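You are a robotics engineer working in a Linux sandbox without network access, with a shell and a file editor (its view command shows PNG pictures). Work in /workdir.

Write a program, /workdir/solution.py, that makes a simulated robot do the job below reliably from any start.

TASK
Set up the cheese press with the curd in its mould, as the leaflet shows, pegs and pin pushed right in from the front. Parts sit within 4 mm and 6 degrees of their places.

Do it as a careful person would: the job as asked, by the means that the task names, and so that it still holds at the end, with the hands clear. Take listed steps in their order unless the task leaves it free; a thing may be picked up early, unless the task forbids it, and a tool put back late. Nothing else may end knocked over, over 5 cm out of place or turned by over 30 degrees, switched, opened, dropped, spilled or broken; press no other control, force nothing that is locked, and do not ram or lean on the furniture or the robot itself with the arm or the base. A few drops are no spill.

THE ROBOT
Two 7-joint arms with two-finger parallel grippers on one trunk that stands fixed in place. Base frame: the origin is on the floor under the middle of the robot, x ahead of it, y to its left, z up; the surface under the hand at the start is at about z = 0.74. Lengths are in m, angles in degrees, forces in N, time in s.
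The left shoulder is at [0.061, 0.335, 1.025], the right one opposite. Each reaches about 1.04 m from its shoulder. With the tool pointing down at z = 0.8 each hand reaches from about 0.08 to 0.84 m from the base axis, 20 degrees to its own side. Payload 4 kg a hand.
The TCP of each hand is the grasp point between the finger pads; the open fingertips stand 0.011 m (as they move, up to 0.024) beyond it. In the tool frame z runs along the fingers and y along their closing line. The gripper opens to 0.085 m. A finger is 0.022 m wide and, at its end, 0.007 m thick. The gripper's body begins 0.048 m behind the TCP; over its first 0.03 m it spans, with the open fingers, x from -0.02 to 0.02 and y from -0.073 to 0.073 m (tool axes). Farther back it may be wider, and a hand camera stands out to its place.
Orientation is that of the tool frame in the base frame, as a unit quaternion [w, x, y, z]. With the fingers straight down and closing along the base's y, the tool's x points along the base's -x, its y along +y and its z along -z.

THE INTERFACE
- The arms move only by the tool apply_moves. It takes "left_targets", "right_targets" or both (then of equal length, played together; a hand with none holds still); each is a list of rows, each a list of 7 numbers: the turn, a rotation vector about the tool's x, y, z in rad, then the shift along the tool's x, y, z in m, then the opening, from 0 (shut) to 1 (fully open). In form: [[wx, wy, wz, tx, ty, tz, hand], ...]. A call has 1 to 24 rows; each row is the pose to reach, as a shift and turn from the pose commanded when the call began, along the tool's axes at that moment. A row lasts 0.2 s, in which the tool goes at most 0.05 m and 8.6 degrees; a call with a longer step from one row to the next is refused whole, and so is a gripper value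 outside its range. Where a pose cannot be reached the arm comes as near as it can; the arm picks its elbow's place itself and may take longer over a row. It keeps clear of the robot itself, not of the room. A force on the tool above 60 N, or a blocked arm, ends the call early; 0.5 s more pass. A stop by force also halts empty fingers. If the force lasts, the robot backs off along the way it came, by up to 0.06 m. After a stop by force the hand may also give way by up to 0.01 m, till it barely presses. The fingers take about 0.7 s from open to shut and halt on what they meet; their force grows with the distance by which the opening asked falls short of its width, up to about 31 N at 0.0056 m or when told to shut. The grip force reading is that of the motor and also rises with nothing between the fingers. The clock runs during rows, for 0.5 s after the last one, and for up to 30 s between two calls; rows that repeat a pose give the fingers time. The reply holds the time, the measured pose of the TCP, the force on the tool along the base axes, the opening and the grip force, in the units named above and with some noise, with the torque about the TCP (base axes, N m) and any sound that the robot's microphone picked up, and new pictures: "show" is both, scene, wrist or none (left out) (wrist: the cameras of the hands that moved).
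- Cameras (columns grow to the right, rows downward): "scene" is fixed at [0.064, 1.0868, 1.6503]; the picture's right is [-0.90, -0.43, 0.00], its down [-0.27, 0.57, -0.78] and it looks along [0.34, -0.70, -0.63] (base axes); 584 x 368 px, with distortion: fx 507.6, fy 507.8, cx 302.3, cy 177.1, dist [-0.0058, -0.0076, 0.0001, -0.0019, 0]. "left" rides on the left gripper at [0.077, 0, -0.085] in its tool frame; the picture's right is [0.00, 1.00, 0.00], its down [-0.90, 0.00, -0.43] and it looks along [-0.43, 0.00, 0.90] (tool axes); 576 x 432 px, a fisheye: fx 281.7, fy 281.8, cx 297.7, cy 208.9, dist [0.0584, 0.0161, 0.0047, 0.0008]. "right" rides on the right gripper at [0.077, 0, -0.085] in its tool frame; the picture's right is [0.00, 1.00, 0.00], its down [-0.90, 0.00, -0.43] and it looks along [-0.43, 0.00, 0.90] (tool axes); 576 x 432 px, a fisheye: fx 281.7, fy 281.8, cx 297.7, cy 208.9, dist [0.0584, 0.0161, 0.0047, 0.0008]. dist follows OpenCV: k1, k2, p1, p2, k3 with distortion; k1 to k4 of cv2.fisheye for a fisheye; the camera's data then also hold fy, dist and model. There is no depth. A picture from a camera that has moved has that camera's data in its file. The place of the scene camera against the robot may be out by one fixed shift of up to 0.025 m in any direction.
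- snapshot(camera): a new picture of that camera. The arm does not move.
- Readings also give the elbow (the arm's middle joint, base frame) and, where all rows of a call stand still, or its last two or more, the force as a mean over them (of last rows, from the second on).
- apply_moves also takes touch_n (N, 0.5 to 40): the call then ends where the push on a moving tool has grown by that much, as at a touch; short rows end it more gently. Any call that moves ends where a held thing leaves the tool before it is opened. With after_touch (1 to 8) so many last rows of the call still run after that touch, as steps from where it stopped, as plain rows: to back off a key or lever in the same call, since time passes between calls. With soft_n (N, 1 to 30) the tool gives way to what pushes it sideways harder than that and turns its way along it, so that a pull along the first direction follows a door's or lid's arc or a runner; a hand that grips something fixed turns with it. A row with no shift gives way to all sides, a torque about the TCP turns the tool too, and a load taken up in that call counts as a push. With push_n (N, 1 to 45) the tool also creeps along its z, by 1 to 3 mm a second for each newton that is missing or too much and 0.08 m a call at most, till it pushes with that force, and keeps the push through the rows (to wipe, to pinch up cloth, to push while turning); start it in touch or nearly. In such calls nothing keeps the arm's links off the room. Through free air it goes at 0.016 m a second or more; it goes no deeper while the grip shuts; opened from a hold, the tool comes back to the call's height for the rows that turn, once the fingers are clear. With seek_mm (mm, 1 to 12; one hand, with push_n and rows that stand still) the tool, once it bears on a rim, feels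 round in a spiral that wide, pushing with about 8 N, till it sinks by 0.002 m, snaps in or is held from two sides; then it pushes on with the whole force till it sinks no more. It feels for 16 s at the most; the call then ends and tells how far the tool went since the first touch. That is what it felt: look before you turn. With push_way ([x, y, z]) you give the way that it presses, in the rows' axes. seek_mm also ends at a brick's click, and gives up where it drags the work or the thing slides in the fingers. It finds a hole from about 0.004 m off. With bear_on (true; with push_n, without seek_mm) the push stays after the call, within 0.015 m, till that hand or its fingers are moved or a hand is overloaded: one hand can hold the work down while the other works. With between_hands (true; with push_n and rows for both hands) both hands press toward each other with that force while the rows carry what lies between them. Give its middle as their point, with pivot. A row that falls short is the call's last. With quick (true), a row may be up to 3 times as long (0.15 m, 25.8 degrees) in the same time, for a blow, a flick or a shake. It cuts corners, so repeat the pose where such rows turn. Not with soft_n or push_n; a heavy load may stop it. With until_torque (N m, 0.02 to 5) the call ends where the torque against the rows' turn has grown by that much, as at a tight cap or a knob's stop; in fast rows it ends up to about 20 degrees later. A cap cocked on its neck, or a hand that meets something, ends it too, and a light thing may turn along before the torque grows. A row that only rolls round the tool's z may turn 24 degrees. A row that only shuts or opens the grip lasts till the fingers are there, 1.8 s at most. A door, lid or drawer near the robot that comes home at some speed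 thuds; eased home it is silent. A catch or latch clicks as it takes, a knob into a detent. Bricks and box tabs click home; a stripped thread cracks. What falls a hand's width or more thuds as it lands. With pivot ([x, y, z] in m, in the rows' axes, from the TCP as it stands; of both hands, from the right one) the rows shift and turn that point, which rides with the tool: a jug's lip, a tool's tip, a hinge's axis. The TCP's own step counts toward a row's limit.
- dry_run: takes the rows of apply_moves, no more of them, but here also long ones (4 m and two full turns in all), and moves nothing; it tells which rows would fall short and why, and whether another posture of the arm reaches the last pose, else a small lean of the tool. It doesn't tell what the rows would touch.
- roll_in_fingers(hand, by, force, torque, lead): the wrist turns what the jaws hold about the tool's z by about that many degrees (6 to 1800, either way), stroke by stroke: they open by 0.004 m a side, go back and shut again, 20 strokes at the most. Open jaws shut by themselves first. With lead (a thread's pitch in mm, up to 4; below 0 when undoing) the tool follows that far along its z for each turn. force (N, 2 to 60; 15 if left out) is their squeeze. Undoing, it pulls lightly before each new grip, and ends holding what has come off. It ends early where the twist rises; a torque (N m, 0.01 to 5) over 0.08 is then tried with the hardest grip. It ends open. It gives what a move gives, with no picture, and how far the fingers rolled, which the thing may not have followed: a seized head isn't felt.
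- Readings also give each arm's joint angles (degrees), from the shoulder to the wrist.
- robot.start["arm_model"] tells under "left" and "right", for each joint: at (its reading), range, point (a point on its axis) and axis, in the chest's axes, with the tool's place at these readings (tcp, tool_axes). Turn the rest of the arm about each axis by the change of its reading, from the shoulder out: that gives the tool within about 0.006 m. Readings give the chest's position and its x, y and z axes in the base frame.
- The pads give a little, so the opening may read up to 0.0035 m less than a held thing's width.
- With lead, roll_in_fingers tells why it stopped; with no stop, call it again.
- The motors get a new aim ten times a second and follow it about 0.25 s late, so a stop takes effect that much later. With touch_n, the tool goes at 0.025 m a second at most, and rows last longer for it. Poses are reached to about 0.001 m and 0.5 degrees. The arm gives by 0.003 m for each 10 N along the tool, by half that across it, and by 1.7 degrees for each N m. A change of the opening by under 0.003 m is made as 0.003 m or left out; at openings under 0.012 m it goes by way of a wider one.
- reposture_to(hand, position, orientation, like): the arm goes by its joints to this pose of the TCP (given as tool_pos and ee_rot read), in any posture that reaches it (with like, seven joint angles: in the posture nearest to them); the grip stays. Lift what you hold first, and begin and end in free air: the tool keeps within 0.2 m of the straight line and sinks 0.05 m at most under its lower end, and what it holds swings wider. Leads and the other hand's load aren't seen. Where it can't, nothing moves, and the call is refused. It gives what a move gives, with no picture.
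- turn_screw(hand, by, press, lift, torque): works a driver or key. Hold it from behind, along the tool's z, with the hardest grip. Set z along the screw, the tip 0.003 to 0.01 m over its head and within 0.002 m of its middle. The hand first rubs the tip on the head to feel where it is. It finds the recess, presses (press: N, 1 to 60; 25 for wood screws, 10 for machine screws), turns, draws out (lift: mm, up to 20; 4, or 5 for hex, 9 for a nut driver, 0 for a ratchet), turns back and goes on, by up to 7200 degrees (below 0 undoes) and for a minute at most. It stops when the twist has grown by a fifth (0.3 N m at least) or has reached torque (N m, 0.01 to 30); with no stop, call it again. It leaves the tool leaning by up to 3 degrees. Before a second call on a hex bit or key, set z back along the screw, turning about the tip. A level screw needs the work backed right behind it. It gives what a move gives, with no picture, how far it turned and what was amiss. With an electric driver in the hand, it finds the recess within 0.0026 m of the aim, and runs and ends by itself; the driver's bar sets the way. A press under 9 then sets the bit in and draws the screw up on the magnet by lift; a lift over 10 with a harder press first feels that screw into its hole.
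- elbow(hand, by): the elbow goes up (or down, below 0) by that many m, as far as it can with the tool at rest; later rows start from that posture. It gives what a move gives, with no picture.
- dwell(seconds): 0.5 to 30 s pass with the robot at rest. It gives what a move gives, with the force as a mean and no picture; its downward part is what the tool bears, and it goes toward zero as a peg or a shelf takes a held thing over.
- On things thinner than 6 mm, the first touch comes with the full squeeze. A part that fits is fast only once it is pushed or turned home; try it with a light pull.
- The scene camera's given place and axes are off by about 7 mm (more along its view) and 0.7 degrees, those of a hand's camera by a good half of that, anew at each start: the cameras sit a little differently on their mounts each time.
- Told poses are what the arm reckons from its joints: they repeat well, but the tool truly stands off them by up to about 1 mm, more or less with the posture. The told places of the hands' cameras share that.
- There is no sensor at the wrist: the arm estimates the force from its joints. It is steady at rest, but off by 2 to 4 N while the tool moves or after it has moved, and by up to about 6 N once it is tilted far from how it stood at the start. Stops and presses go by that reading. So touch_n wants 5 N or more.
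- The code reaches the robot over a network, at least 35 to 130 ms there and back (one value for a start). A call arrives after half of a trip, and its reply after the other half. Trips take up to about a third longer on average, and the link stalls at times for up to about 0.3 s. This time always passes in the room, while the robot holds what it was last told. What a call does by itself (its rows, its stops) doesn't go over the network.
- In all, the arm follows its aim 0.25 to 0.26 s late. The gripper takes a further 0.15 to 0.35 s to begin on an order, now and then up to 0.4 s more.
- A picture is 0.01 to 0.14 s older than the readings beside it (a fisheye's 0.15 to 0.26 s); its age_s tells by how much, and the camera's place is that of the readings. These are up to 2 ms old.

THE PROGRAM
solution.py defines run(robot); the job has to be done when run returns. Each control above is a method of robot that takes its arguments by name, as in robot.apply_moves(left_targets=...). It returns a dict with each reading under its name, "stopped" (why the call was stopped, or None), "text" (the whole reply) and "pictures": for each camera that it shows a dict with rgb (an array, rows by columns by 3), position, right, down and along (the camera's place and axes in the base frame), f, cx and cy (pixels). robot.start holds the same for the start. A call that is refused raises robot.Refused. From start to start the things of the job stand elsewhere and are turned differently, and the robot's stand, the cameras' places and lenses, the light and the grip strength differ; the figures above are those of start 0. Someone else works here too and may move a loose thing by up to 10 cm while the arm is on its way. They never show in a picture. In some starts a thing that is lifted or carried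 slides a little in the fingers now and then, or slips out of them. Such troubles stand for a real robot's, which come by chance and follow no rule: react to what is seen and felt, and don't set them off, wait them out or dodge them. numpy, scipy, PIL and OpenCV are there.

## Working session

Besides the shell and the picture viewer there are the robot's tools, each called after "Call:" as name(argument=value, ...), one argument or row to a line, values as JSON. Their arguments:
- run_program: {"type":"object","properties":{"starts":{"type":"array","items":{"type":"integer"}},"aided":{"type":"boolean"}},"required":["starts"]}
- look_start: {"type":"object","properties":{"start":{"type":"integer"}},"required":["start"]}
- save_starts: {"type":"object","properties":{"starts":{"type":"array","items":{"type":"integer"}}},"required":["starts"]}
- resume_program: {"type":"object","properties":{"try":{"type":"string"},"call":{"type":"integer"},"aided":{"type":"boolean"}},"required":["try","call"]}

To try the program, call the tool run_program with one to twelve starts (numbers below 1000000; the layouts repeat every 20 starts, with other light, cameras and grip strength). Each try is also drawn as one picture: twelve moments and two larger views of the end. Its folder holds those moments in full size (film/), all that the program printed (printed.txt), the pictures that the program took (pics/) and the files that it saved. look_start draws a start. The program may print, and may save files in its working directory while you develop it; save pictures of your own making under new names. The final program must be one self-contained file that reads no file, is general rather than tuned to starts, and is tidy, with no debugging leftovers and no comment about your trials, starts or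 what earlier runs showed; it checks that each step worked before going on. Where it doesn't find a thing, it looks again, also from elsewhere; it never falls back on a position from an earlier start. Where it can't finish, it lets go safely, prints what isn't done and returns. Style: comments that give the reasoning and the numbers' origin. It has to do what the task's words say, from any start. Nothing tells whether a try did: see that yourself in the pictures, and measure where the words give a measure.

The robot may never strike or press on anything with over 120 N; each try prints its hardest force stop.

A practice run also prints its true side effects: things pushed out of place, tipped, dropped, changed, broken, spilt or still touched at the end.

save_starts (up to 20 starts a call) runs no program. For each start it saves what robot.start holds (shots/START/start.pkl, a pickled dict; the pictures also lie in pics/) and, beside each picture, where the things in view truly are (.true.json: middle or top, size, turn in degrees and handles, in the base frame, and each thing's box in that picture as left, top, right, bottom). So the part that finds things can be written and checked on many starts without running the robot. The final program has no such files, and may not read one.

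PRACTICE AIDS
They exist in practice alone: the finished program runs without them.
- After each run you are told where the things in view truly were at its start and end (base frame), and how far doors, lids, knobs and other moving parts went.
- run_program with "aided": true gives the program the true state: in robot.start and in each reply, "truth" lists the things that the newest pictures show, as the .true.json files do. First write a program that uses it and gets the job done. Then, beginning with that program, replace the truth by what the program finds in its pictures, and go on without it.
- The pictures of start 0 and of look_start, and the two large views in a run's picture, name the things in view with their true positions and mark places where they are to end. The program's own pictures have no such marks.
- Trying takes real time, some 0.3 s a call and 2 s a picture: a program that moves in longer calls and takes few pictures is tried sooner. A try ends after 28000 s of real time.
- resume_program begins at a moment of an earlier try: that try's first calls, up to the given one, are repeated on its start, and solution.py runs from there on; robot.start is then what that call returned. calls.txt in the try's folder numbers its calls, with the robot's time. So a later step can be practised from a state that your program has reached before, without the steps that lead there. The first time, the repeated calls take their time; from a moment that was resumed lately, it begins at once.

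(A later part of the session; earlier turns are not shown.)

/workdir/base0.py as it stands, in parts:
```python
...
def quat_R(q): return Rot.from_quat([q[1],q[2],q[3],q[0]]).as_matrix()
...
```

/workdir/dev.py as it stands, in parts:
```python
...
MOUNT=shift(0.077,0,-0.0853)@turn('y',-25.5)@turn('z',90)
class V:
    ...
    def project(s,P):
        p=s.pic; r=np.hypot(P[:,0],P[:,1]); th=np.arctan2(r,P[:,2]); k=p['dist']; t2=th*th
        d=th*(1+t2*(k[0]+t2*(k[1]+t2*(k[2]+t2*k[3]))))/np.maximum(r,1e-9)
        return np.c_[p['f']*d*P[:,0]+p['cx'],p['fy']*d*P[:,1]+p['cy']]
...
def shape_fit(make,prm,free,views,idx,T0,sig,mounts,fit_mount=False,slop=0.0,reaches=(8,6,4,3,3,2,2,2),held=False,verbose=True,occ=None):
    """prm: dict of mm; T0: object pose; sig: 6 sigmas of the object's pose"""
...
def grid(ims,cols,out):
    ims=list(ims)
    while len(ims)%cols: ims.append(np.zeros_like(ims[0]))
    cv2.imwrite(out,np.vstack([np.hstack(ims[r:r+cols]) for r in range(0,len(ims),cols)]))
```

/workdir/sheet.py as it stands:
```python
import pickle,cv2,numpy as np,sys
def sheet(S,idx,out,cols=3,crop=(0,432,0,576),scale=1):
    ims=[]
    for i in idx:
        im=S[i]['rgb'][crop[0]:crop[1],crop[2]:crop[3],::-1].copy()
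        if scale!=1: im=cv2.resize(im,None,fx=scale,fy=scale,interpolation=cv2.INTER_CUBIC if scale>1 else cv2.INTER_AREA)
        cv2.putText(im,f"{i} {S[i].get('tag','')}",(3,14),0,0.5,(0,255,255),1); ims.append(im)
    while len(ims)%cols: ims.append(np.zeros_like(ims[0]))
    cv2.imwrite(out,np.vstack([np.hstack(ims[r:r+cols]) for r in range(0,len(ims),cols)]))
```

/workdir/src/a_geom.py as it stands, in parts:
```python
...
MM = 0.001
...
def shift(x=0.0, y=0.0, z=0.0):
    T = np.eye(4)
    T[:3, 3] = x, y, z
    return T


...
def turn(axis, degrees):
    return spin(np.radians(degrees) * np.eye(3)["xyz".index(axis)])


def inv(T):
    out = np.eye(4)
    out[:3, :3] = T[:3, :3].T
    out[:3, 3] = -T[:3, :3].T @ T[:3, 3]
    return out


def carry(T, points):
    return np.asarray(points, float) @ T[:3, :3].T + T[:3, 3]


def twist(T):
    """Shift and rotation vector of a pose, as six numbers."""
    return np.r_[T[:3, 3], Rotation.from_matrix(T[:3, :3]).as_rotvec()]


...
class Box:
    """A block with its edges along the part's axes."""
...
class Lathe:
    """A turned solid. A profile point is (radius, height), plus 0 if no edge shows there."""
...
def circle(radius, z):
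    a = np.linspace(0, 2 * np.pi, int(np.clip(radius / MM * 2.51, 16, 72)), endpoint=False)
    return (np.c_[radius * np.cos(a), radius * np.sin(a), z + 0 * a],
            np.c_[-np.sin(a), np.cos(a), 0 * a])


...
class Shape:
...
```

```bash
cd /workdir; cut -c1-330 runs/007_start0/printed.txt; head -3 runs/007_start0/calls.txt | cut -c1-200; cat > fit4.py <<'E'
from dev import *
from fit1 import frame
S=pickle.load(open('runs/007_start0/shots.pkl','rb'))
views=[V(p,p['hand']) for p in S]
print([(i,s['tag'][:9]) for i,s in enumerate(S)])
p,_,_,_=pickle.load(open('tmp/frame2.pkl','rb'))
mounts={'left':MOUNT.copy(),'right':MOUNT.copy()}
idx=[i for i,s in enumerate(S) if s['tag']=='frame']
q,T,sl=shape_fit(frame,p,[],views,idx,shift(0.475,0.019,0.74)@turn('z',-89),[2e-3,2e-3,0,0,0,0.02],mounts,True,0,(12,10,8,8,6,6,5,4))
q,T,sl=shape_fit(frame,p,[],views,idx,T,[2e-3,2e-3,0,0,0,0.02],mounts,True,3e-4,(4,3,2,2,2))
for h in mounts: print(h,np.round(twist(inv(MOUNT)@mounts[h])*1000,2))
print(np.round([twist(s)[:3]*1000 for s in sl.values()],1).tolist())
q,_,sl=shape_fit(frame,p,list(p),views,idx,T,[2e-3,2e-3,0,0,0,0.02],dict(mounts),True,3e-4,(2,2,2))
pickle.dump((T,mounts),open('tmp/cal7.pkl','wb'))
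from sheet import sheet
sheet(S,[i for i,s in enumerate(S) if s['tag'][:4] in('hand',)]+[i for i,s in enumerate(S) if s['tag']=='fingers 0'],'tmp/a.png')
E
python3 fit4.py
```

```text
right at [0.4732 0.0193 1.0481] err [0.0002 0.0003 0.0024] 0.11 [20.3, 38.5, -43.0, 60.3, 25.1, 89.5, 123.4]
skip mould follower -170 -60 0.19925617548411112
skip locking peg -170 -60 0.15352362210823123
skip locking peg -170 -60 0.1382145469790179
skip plunger -170 -60 0.155994805576159
skip press lever -170 -50 0.13908961686289217
skip pivot pin -170 -60 0.166965762312917
skip large press weight -170 -60 0.23458075113728916
time_s: 194.7
left_tool_pos: [0.4208, 0.2996, 1.1]
left_ee_rot: [0.002, 0.707, -0.707, 0.003]
left_force: [-0.8, 1.6, 1.0]
left_torque: [-0.17, -0.01, -0.07]
left_grip_width: 0.0852
left_grasp_force: 0.0
left_joint angles: [-12.7, 7.6, -19.8, 88.9, 2.2, 83.8, 82.8]
left_elbow: [0.1109, 0.347, 1.4419]
right_tool_pos: [0.5007, -0.4993, 0.7639]
right_ee_rot: [0.0, 0.707, 0.707, 0.001]
right_force: [-0.1, 0.5, -1.1]
right_torque: [-0.19, -0.01, 0.11]
right_grip_width: 0.0
right_grasp_force: 24.6
right_joint angles: [-35.1, 46.1, -21.7, 100.5, 25.3, 38.3, 89.3]
right_elbow: [0.3031, -0.508, 1.318]
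right joints allow a turn about the tool's z of: [340.0, -120.0]
chest position: [-0.0001, 0.0002, 1.0249]
chest axes: [[1.0, 0.0, 0.0], [0.0, 1.0, 0.0], [0.0, 0.0, 1.0]]
stopped in row 9 (right hand): the force on the tool changed by as much as was asked; the commanded pose now lies on the row's line, as far along as the tool got
right stopped in row 9 (right hand): the force on the tool changed by as much as was asked; the commanded pose now lies on the row's line, as far along as the tool got [0.5007, -0.4993, 0.7639] [-0.1, 0.5, -1.1]
[0.5007, -0.4994, 0.7639] [-0.1, 0.3, -1.8] 0.0

right stopped in row 9 (right hand): the force on the tool changed by as much as was asked; the commanded pose now lies on the row's line, as far along as the tool got [0.4997, -0.5002, 0.7639] [0.0, 0.9, -1.0]
[0.4999, -0.5003, 0.7639] [0.2, 0.6, -1.7] 0.0

left stopped in row 9 (left hand): the force on the tool changed by as much as was asked; the commanded pose now lies on the row's line, as far along as the tool got [0.3813, 0.6007, 0.7638] [-0.7, 3.1, 1.6]
[0.3811, 0.6007, 0.7638] [-0.9, 2.9, 1.1] 0.0

left stopped in row 8 (left hand): the force on the tool changed by as much as was asked; the commanded pose now lies on the row's line, as far along as the tool got [0.3799, 0.5999, 0.7638] [-0.9, 2.2, 1.9]
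[0.3798, 0.5999, 0.7638] [-0.9, 2.2, 1.3] 0.0
{'stopped': None, 'text': 'left hand would fall short: row 2 (row 2: joint 6 at its end (1 is at the shoulder); short by 0.541 m and 0.0 degrees; no clear posture reaches the last pose from here)', 'left hand would fall short': 'row 2 (row 2: joint 6 at its end (1 is at the shoulder); short by 0.541 m and 0.0 degrees; no clear p
{'stopped': None, 'text': 'every row is in reach', 'every row is in reach': '', 'truth': [{'name': 'cheese press frame', 'centre': [0.475, 0.019, 0.858], 'size': [0.33, 0.195, 0.236], 'yaw': -89.0, 'tilt': 0, 'foot_top_z': [0.74, 0.976]}, {'name': 'whey cup', 'centre': [0.323, 0.235, 0.755], 'size': [0.052, 0.052, 0.031], 'yaw':
1 3.0 s apply_moves
2 4.4 s apply_moves
3 5.4 s dwell
[(0, 'frame'), (1, 'frame'), (2, 'frame'), (3, 'frame'), (4, 'frame'), (5, 'frame'), (6, 'frame'), (7, 'frame'), (8, 'frame'), (9, 'frame'), (10, 'frame'), (11, 'frame'), (12, 'frame'), (13, 'frame'), (14, 'mould fol'), (15, 'guide bar'), (16, 'guide bar'), (17, 'locking p'), (18, 'locking p'), (19, 'plunger'), (20, 'press lev'), (21, 'pivot pin'), (22, 'large pre'), (23, 'hand 0 1'), (24, 'hand 0 0'), (25, 'hand -90 '), (26, 'fingers 0'), (27, 'hand -90 '), (28, 'fingers 1'), (29, 'hand -270')]
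rms 0.42 wmean 0.67 n 12909 pose [0.4741 0.0184 0.74  ] -88.89
   {}
rms 0.25 wmean 0.57 n 12905 pose [0.4741 0.0184 0.74  ] -89.02
   {}
left [-0.56 -3.07  0.07  1.29  7.92 -3.19]
right [-3.39 -0.11  1.51  0.81  2.14  3.87]
[[-0.3, 0.2, -0.1], [-0.0, -0.4, -0.0], [0.3, 0.1, 0.1], [0.1, 0.2, 0.0], [0.1, 0.0, 0.1], [0.0, -0.1, 0.1], [-0.2, -0.0, -0.2], [-0.1, -0.0, -0.1], [0.2, -0.2, 0.1], [-0.6, -0.1, -0.0], [-0.2, -0.1, 0.1], [0.3, 0.2, 0.2], [-0.5, 0.2, -0.0], [0.8, 0.0, -0.2]]
rms 0.23 wmean 0.59 n 12950 pose [0.4738 0.0183 0.74  ] -88.92
   {'L': 164.49, 'W': 97.11, 'tb': 18.29, 'cu': -55.09, 'cv': 33.0, 'pv0': 32.61, 'pu': 57.56, 'pv': 58.01, 'zp': 52.36, 'du': 74.98, 'hu': 12.68, 'hv': 16.36, 'zs': 159.18, 'tu': 7.02, 'tv': 6.93, 'z1': 235.69, 'z2': 208.51, 'zpeg': 179.74, 'zpin': 222.08, 'rpeg': 3.32, 'rpin': 3.31, 'rv': -58.99, 'ro': 28.74, 'ri': 23.46, 'zr': 24.67, 'ch': 4.11, 'cz': 57.19, 'ci': 50.84, 'co': 57.18, 'cl': 33.09, 'fa': 20.95, 'fb': 44.26}
```

View /workdir/tmp/a.png

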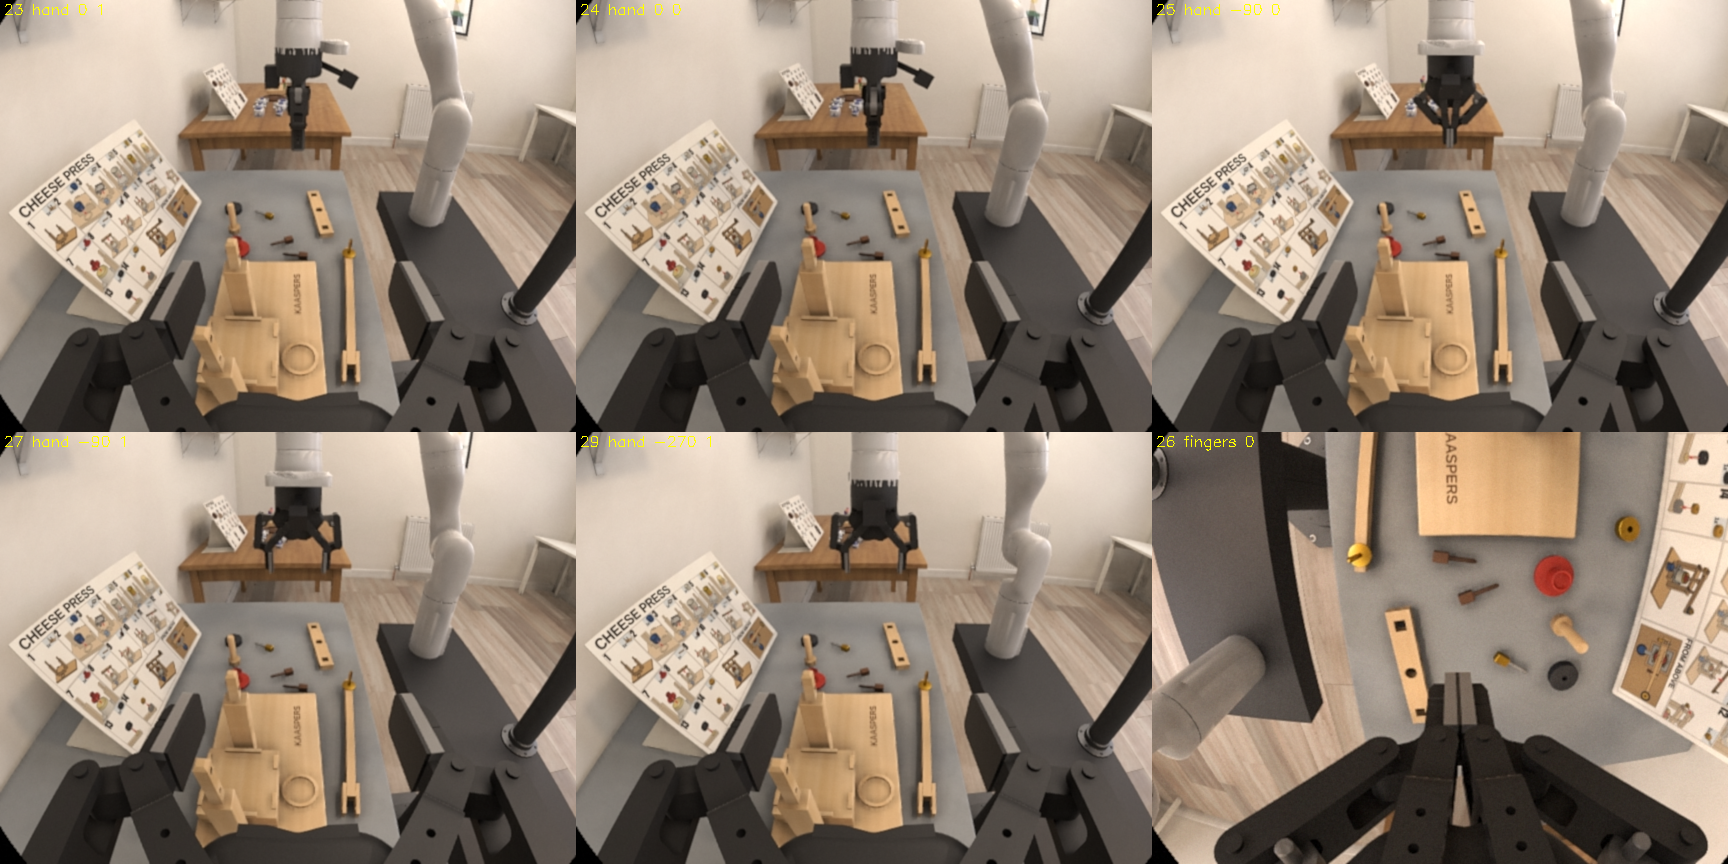

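```bash
cd /workdir; cat > fit5.py <<'E'
from dev import *
from base0 import quat_R
S=pickle.load(open('runs/007_start0/shots.pkl','rb'))
views=[V(p,p['hand']) for p in S]; T,mounts=pickle.load(open('tmp/cal7.pkl','rb'))
ims=[]
for i,ax in((23,0),(25,1),(29,1)):
    r=S[i]['read']; Tt=np.eye(4); Tt[:3,:3]=quat_R(r['right_ee_rot']); Tt[:3,3]=r['right_tool_pos']
    k=2.2; a,z=np.meshgrid(np.arange(-110,120,1/k),np.arange(-190,35,1/k)); P=np.zeros(a.shape+(3,)); P[...,ax]=a; P[...,2]=z
    v=views[i]; uv=v.project(carry(inv(v.tool@mounts['left'])@Tt,P.reshape(-1,3)*MM)).reshape(a.shape+(2,)).astype(np.float32)
    im=cv2.remap(v.rgb[:,:,::-1].copy(),uv[...,0],uv[...,1],cv2.INTER_CUBIC); im=(255*(im/255.)**0.6).astype(np.uint8)
    for g in range(-100,120,20):
        for h in range(-180,35,20): cv2.circle(im,(int((g+110)*k),int((h+190)*k)),2 if g and h else 3,(0,255,0) if g and h else (0,0,255),-1)
    ims.append(im)
grid(ims,3,'tmp/a.png')
exec(open('fit2.py').read().split("def follower")[1].join(["def follower",""]).split("# right camera")[0])
tr={}
for t in pickle.load(open('runs/007_start0/truth.pkl','rb')): tr.setdefault(t['name'],t)
def at(n,dy=0): return shift(*tr[n]['centre'][:2],0.74)@turn('z',tr[n]['yaw']+dy)
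rs=[3e-3,3e-3,0,0,0,0]; rs2=[3e-3,3e-3,0,0,0,0.03]
def go(make,prm,idx,T0,sig,fixed=(),fm=False,show=None):
    print(make.__name__,end=' ')
    q,T,sl=shape_fit(make,prm,[],views,idx,T0,sig,mounts,fm,3e-4,(10,8,6,5),verbose=False)
    q,T,sl=shape_fit(make,prm,[k for k in prm if k not in fixed],views,idx,T,sig,mounts,fm,3e-4,(4,4,3,3,2,2,2))
go(follower,dict(r=28,h1=6,rb=13,ri=10.8,h=34,zf=24),[14,17,19,26],at('mould follower'),rs,['h'])
go(bar,dict(l=97,w=17,h=16,du=75,su=8,sv=8,r=9),[15,16],at('guide bar'),rs2,['h'])
go(peg,dict(hl=20,hw=7,r=3,sl=36,tl=3,rt=1),[17,18],at('locking peg',90)@shift(-0.008,0,0),rs2)
go(peg,dict(hl=20,hw=7,r=2.4,sl=39,tl=3,rt=1),[21,22],at('pivot pin',90)@shift(-0.0095,0,0),rs2)
go(plunger,dict(rh=15,hh=12,r=8,h=82,c=1.5),[19,21,22,14],at('plunger'),rs,['h'])
go(weight,dict(r=24,h=16,ri=4),[22,21,19],at('large press weight'),rs,['h'])
go(lever,dict(x0=15,x1=292,w=7.5,h=19,f0=-13,f1=41.4,fw=13.5,fh=19,rp=3.5,xs=275,rd=15,zd=22.7,rsp=3,zt=64,hz=10),[20,23,0,1,2,7,8,17,26],at('press lever')@shift(-0.1395,0,0),rs2,[])
def fingers(y0,t,hx,z1,z0): return Shape([Box((-hx,hx),(s*y0,s*(y0+t)),(z0,z1)) for s in(-1,1)])
for idx in([0,1,2,3,4,5,6],[7,8,9,10,11,12,13]):
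    v=V({**S[idx[0]],'rgb':np.median([S[i]['rgb'] for i in idx],axis=0).astype(np.uint8)},S[idx[0]]['hand'])
    shape_fit(fingers,dict(y0=42.6,t=7,hx=11,z1=11,z0=-25),['y0','t','hx','z1','z0'],[v],[0],np.eye(4),[2e-3,2e-3,0,0,0,0],mounts,held=True,reaches=(3,3,2,2,2))
E
python3 fit5.py
```

```text
follower rms 0.26 wmean 0.54 n 677 pose [ 0.557  -0.1984  0.74  ] -173.0
   {'r': 27.75, 'h1': 6.29, 'rb': 13.04, 'ri': 10.95, 'zf': 22.39}
bar rms 0.18 wmean 0.81 n 399 pose [ 0.3605 -0.341   0.74  ] 97.84
   {'l': 95.76, 'w': 16.78, 'du': 74.19, 'su': 7.56, 'sv': 7.45, 'r': 8.53}
peg rms 0.23 wmean 0.66 n 167 pose [ 0.4151 -0.1773  0.74  ] -7.6
   {'hl': 18.44, 'hw': 6.73, 'r': 2.86, 'sl': 36.55, 'tl': 1.77, 'rt': 1.05}
peg rms 0.29 wmean 0.51 n 181 pose [ 0.5025 -0.3275  0.74  ] -30.17
   {'hl': 20.17, 'hw': 6.51, 'r': 2.4, 'sl': 38.83, 'tl': 5.34, 'rt': 1.78}
plunger rms 0.22 wmean 0.65 n 175 pose [ 0.577  -0.2677  0.74  ] -113.0
   {'rh': 14.94, 'hh': 13.14, 'r': 7.99, 'c': 2.29}
weight rms 0.29 wmean 0.53 n 287 pose [ 0.5948 -0.3533  0.74  ] 118.0
   {'r': 23.31, 'ri': 4.06}
lever rms 0.24 wmean 0.57 n 2368 pose [0.3351 0.0982 0.74  ] -96.4
   {'x0': 14.46, 'x1': 290.27, 'w': 7.56, 'h': 18.14, 'f0': -14.06, 'f1': 38.72, 'fw': 13.73, 'fh': 18.64, 'rp': 0.42, 'xs': 271.28, 'rd': 15.21, 'zd': 22.07, 'rsp': 2.99, 'zt': 61.24, 'hz': 18.57}
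rms 0.18 wmean 0.55 n 168 pose [0.0001 0.     0.    ] 0.0
   {'y0': 42.63, 't': 6.6, 'hx': 10.88, 'z1': 12.54, 'z0': -24.68}
rms 0.19 wmean 0.54 n 168 pose [0.0001 0.0001 0.    ] 0.0
   {'y0': 42.51, 't': 6.57, 'hx': 10.89, 'z1': 12.31, 'z0': -24.87}
```

View /workdir/tmp/a.png

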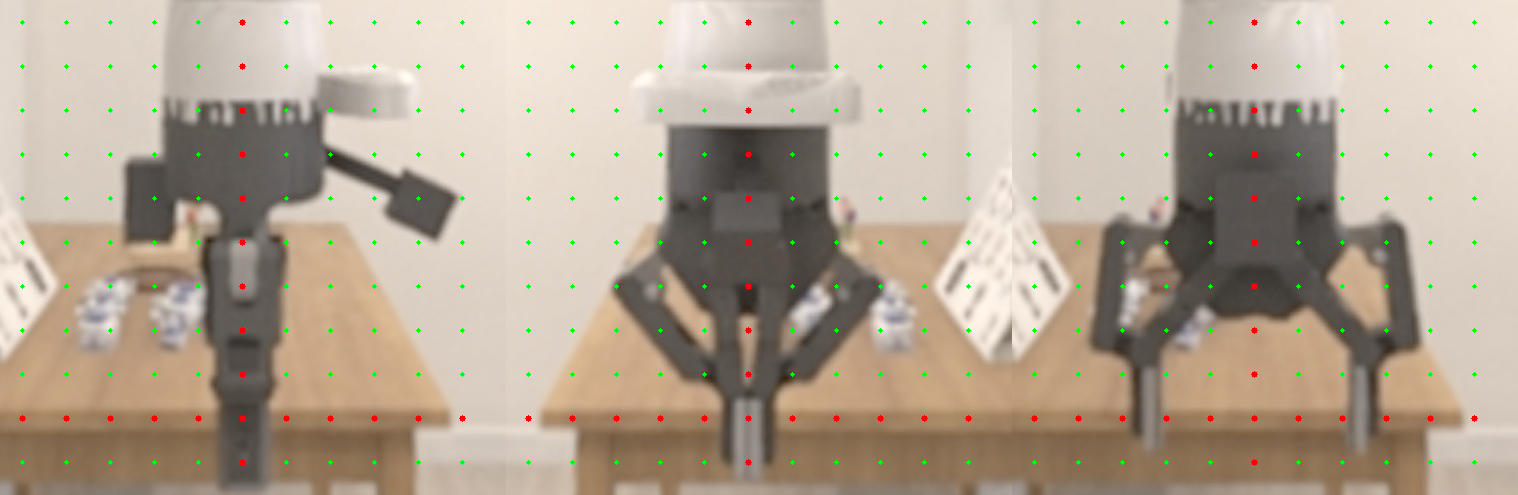

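```bash
cd /workdir; cat > fit6.py <<'E'
from dev import *
from fit1 import frame
src=open('fit2.py').read()
exec("def pot"+src.split("def pot")[1].split("go(pot")[0]); exec("def follower"+src.split("def follower")[1].split("# right camera")[0])
S5=pickle.load(open('runs/005_start1/shots.pkl','rb')); S7=pickle.load(open('runs/007_start0/shots.pkl','rb'))
def fingers(): return Shape([Box((-10.9,10.9),(s*42.57,s*49.15),(-26.3,10.9)) for s in(-1,1)])
def pin_mount(S,idx,h,mounts,sig):
    v=V({**S[idx[0]],'rgb':np.median([S[i]['rgb'] for i in idx],axis=0).astype(np.uint8)},h)
    _,D,_=shape_fit(fingers,{},[],[v],[0],np.eye(4),sig,mounts,held=True,reaches=(6,5,4,3,3,2,2,2),verbose=False)
    print(h,'finger offset',np.round(twist(D)*1000,2)); mounts[h]=inv(D)@mounts[h]
def go(make,prm,idx,T0,sig,fixed=()):
    print(make.__name__,end=' ')
    q,T,sl=shape_fit(make,prm,[],views,idx,T0,sig,mounts,False,3e-4,(10,8,6,5),verbose=False)
    q,T,sl=shape_fit(make,prm,[k for k in prm if k not in fixed],views,idx,T,sig,mounts,False,3e-4,(4,4,3,3,2,2,2))
def at(n,dy=0): return shift(*tr[n]['centre'][:2],0.74)@turn('z',tr[n]['yaw']+dy)
rs=[3e-3,3e-3,0,0,0,0]; rs2=[3e-3,3e-3,0,0,0,0.03]
p,T5,mounts,_=pickle.load(open('tmp/frame2.pkl','rb'))
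views=[V(q,'left' if i<27 else 'right') for i,q in enumerate(S5)]; tr={}
for t in pickle.load(open('runs/005_start1/truth.pkl','rb')): tr.setdefault(t['name'],t)
pin_mount(S5,list(range(27)),'left',mounts,[3e-3]*3+[0]*3); pin_mount(S5,list(range(27,47)),'right',mounts,[3e-3]*3+[0]*3)
go(frame,p,list(range(16)),T5,rs2)
go(pot,dict(rb=30.3,rt=34,ri=31,h=58,rf=29,zf=3),[0,1,2,3,16],at('mould liner'),rs,['h'])
go(pot,dict(rb=35,rt=38,ri=35,h=50,rf=32,zf=4),[2,5,9,13,19,20],at('cheese mould'),rs,['h'])
go(pot,dict(rb=22,rt=26,ri=23,h=31,rf=20,zf=3),[21,22,23,24],shift(0.599,0.234,0.74),rs,['h'])
def curd(rb,r,rt,h,h1,h0): return Shape([Lathe([(0,0),(rb,0,0),(r,h0),(r,h1,0),(rt,h),(0,h)])])
go(curd,dict(rb=24,r=26.5,rt=25,h=33,h1=29,h0=2),[2,4,14,25,26],at('curd round'),rs,[])
go(pan,dict(a=49,h=16,t=3,f=3,sl=29,sw=9,sh=9,st=2,su=29.5,sr=3,sz=9),[17,18],at('drip pan')@shift(0,0.0145,0),rs2,['h'])
go(bar,dict(l=96,w=17,h=16,du=75,su=8,sv=8,r=9),[29,30,31],at('guide bar'),rs2,['h'])
go(peg,dict(hl=20,hw=7,r=3,sl=36,tl=3,rt=1.),[31,32,29],at('locking peg',90)@shift(-0.008,0,0),rs2)
go(peg,dict(hl=20,hw=7,r=2.5,sl=39,tl=3,rt=1.),[41,42,33,34],at('pivot pin',90)@shift(-0.0095,0,0),rs2)
go(weight,dict(r=17,h=14,ri=4),[45,46,28],at('small press weight'),rs,[])
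go(weight,dict(r=24,h=16,ri=4),[43,44,42],at('large press weight'),rs,[])
go(follower,dict(r=28,h1=6,rb=13,ri=11,h=34,zf=24),[27,28,32,45],at('mould follower'),rs)
go(lever,dict(x0=15,x1=292,w=7.5,h=19,f0=-13,f1=42,fw=13.5,fh=19,rp=3.5,xs=275,rd=15,zd=23,rsp=3,zt=64,hz=10),[39,40],shift(0.3429,-0.0961,0.74)@turn('z',-90.5),rs2,['zt','xs','rd','zd','rsp','x1'])
views=[V(q,q['hand']) for q in S7]; T7,mounts=pickle.load(open('tmp/cal7.pkl','rb')); tr={}
for t in pickle.load(open('runs/007_start0/truth.pkl','rb')): tr.setdefault(t['name'],t)
pin_mount(S7,list(range(7)),'left',mounts,[3e-3]*3+[0]*3); pin_mount(S7,list(range(7,23)),'right',mounts,[3e-3]*3+[0]*3)
go(frame,p,list(range(14)),T7,rs2)
go(bar,dict(l=96,w=17,h=16,du=75,su=8,sv=8,r=9),[15,16],at('guide bar'),rs2,['h'])
go(lever,dict(x0=15,x1=292,w=7.5,h=19,f0=-13,f1=41.4,fw=13.5,fh=19,rp=3.5,xs=273,rd=15,zd=22.7,rsp=3,zt=63,hz=10),[20,23,0,1,2,7,8,17,26],at('press lever')@shift(-0.1395,0,0),rs2,['f0','rp','hz'])
E
python3 fit6.py | sed "s/'//g; s/rms.*pose//"
```

```text
left finger offset [ 0.33 -0.11  1.31 -0.   -0.    0.  ]
right finger offset [ 0.03  0.5   1.1  -0.   -0.   -0.  ]
frame  [0.5356 0.0164 0.74  ] -88.89
   {L: 164.37, W: 97.01, tb: 18.36, cu: -54.93, cv: 32.58, pv0: 32.55, pu: 57.49, pv: 57.87, zp: 52.67, du: 74.98, hu: 12.69, hv: 16.22, zs: 159.23, tu: 6.96, tv: 6.95, z1: 235.67, z2: 208.47, zpeg: 179.59, zpin: 221.82, rpeg: 3.44, rpin: 3.44, rv: -59.01, ro: 28.83, ri: 23.37, zr: 24.52, ch: 4.09, cz: 58.01, ci: 50.43, co: 57.02, cl: 30.26, fa: 20.58, fb: 44.44}
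pot  [0.3978 0.308  0.74  ] -48.0
   {rb: 30.19, rt: 33.95, ri: 30.74, rf: 28.39, zf: 3.55}
pot  [0.668  0.3816 0.74  ] -143.0
   {rb: 34.57, rt: 37.63, ri: 34.12, rf: 31.36, zf: 5.05}
pot  [0.5982 0.2335 0.74  ] -0.0
   {rb: 21.75, rt: 25.62, ri: 22.73, rf: 19.48, zf: 3.92}
curd  [0.7196 0.1461 0.74  ] 126.0
   {rb: 24.16, r: 26.32, rt: 25.76, h: 31.39, h1: 27.36, h0: 5.65}
pan  [0.513  0.4936 0.74  ] -127.33
   {a: 48.76, t: 2.88, f: 3.22, sl: 28.5, sw: 8.71, sh: 8.77, st: 1.95, su: 29.11, sr: 2.32, sz: 8.8}
bar  [ 0.4446 -0.2761  0.74  ] 92.18
   {l: 95.6, w: 16.85, du: 74.15, su: 7.63, sv: 7.39, r: 8.42}
peg  [ 0.5096 -0.2107  0.74  ] -13.33
   {hl: 19.09, hw: 6.77, r: 2.78, sl: 36.13, tl: 2.33, rt: 1.18}
peg  [ 0.5334 -0.3465  0.74  ] 0.76
   {hl: 20.26, hw: 6.49, r: 2.17, sl: 37.52, tl: 2.18, rt: 1.14}
weight  [ 0.6988 -0.2156  0.74  ] -124.0
   {r: 16.47, h: 12.48, ri: 4.09}
weight  [ 0.5536 -0.4086  0.74  ] 25.0
   {r: 23.58, h: 14.03, ri: 4.16}
follower  [ 0.6035 -0.2465  0.74  ] -95.0
   {r: 27.56, h1: 6.28, rb: 13.05, ri: 11.01, h: 32.51, zf: 24.91}
lever  [ 0.3431 -0.0964  0.74  ] -90.55
   {x0: 15.38, w: 7.43, h: 18.63, f0: -12.86, f1: 41.89, fw: 13.49, fh: 18.94, rp: 3.47, hz: 9.92}
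left finger offset [ 0.16  0.01  0.47  0.   -0.   -0.  ]
right finger offset [-0.04  0.13  1.51 -0.    0.    0.  ]
frame  [0.4738 0.0183 0.74  ] -88.99
   {L: 164.06, W: 96.86, tb: 18.65, cu: -54.94, cv: 32.87, pv0: 32.51, pu: 57.42, pv: 57.87, zp: 52.65, du: 74.74, hu: 12.66, hv: 16.43, zs: 159.03, tu: 6.99, tv: 6.9, z1: 235.56, z2: 208.46, zpeg: 179.8, zpin: 221.97, rpeg: 3.35, rpin: 3.32, rv: -58.84, ro: 28.66, ri: 23.4, zr: 25.01, ch: 4.1, cz: 57.5, ci: 50.71, co: 57.05, cl: 30.1, fa: 20.98, fb: 44.06}
bar  [ 0.3606 -0.3412  0.74  ] 97.84
   {l: 96.53, w: 16.91, du: 74.78, su: 7.62, sv: 7.51, r: 8.6}
lever  [0.3349 0.0995 0.74  ] -96.29
   {x0: 15.73, x1: 291.87, w: 7.55, h: 19.26, f1: 39.88, fw: 13.7, fh: 18.88, xs: 270.07, rd: 14.75, zd: 22.26, rsp: 3.26, zt: 62.82}
```

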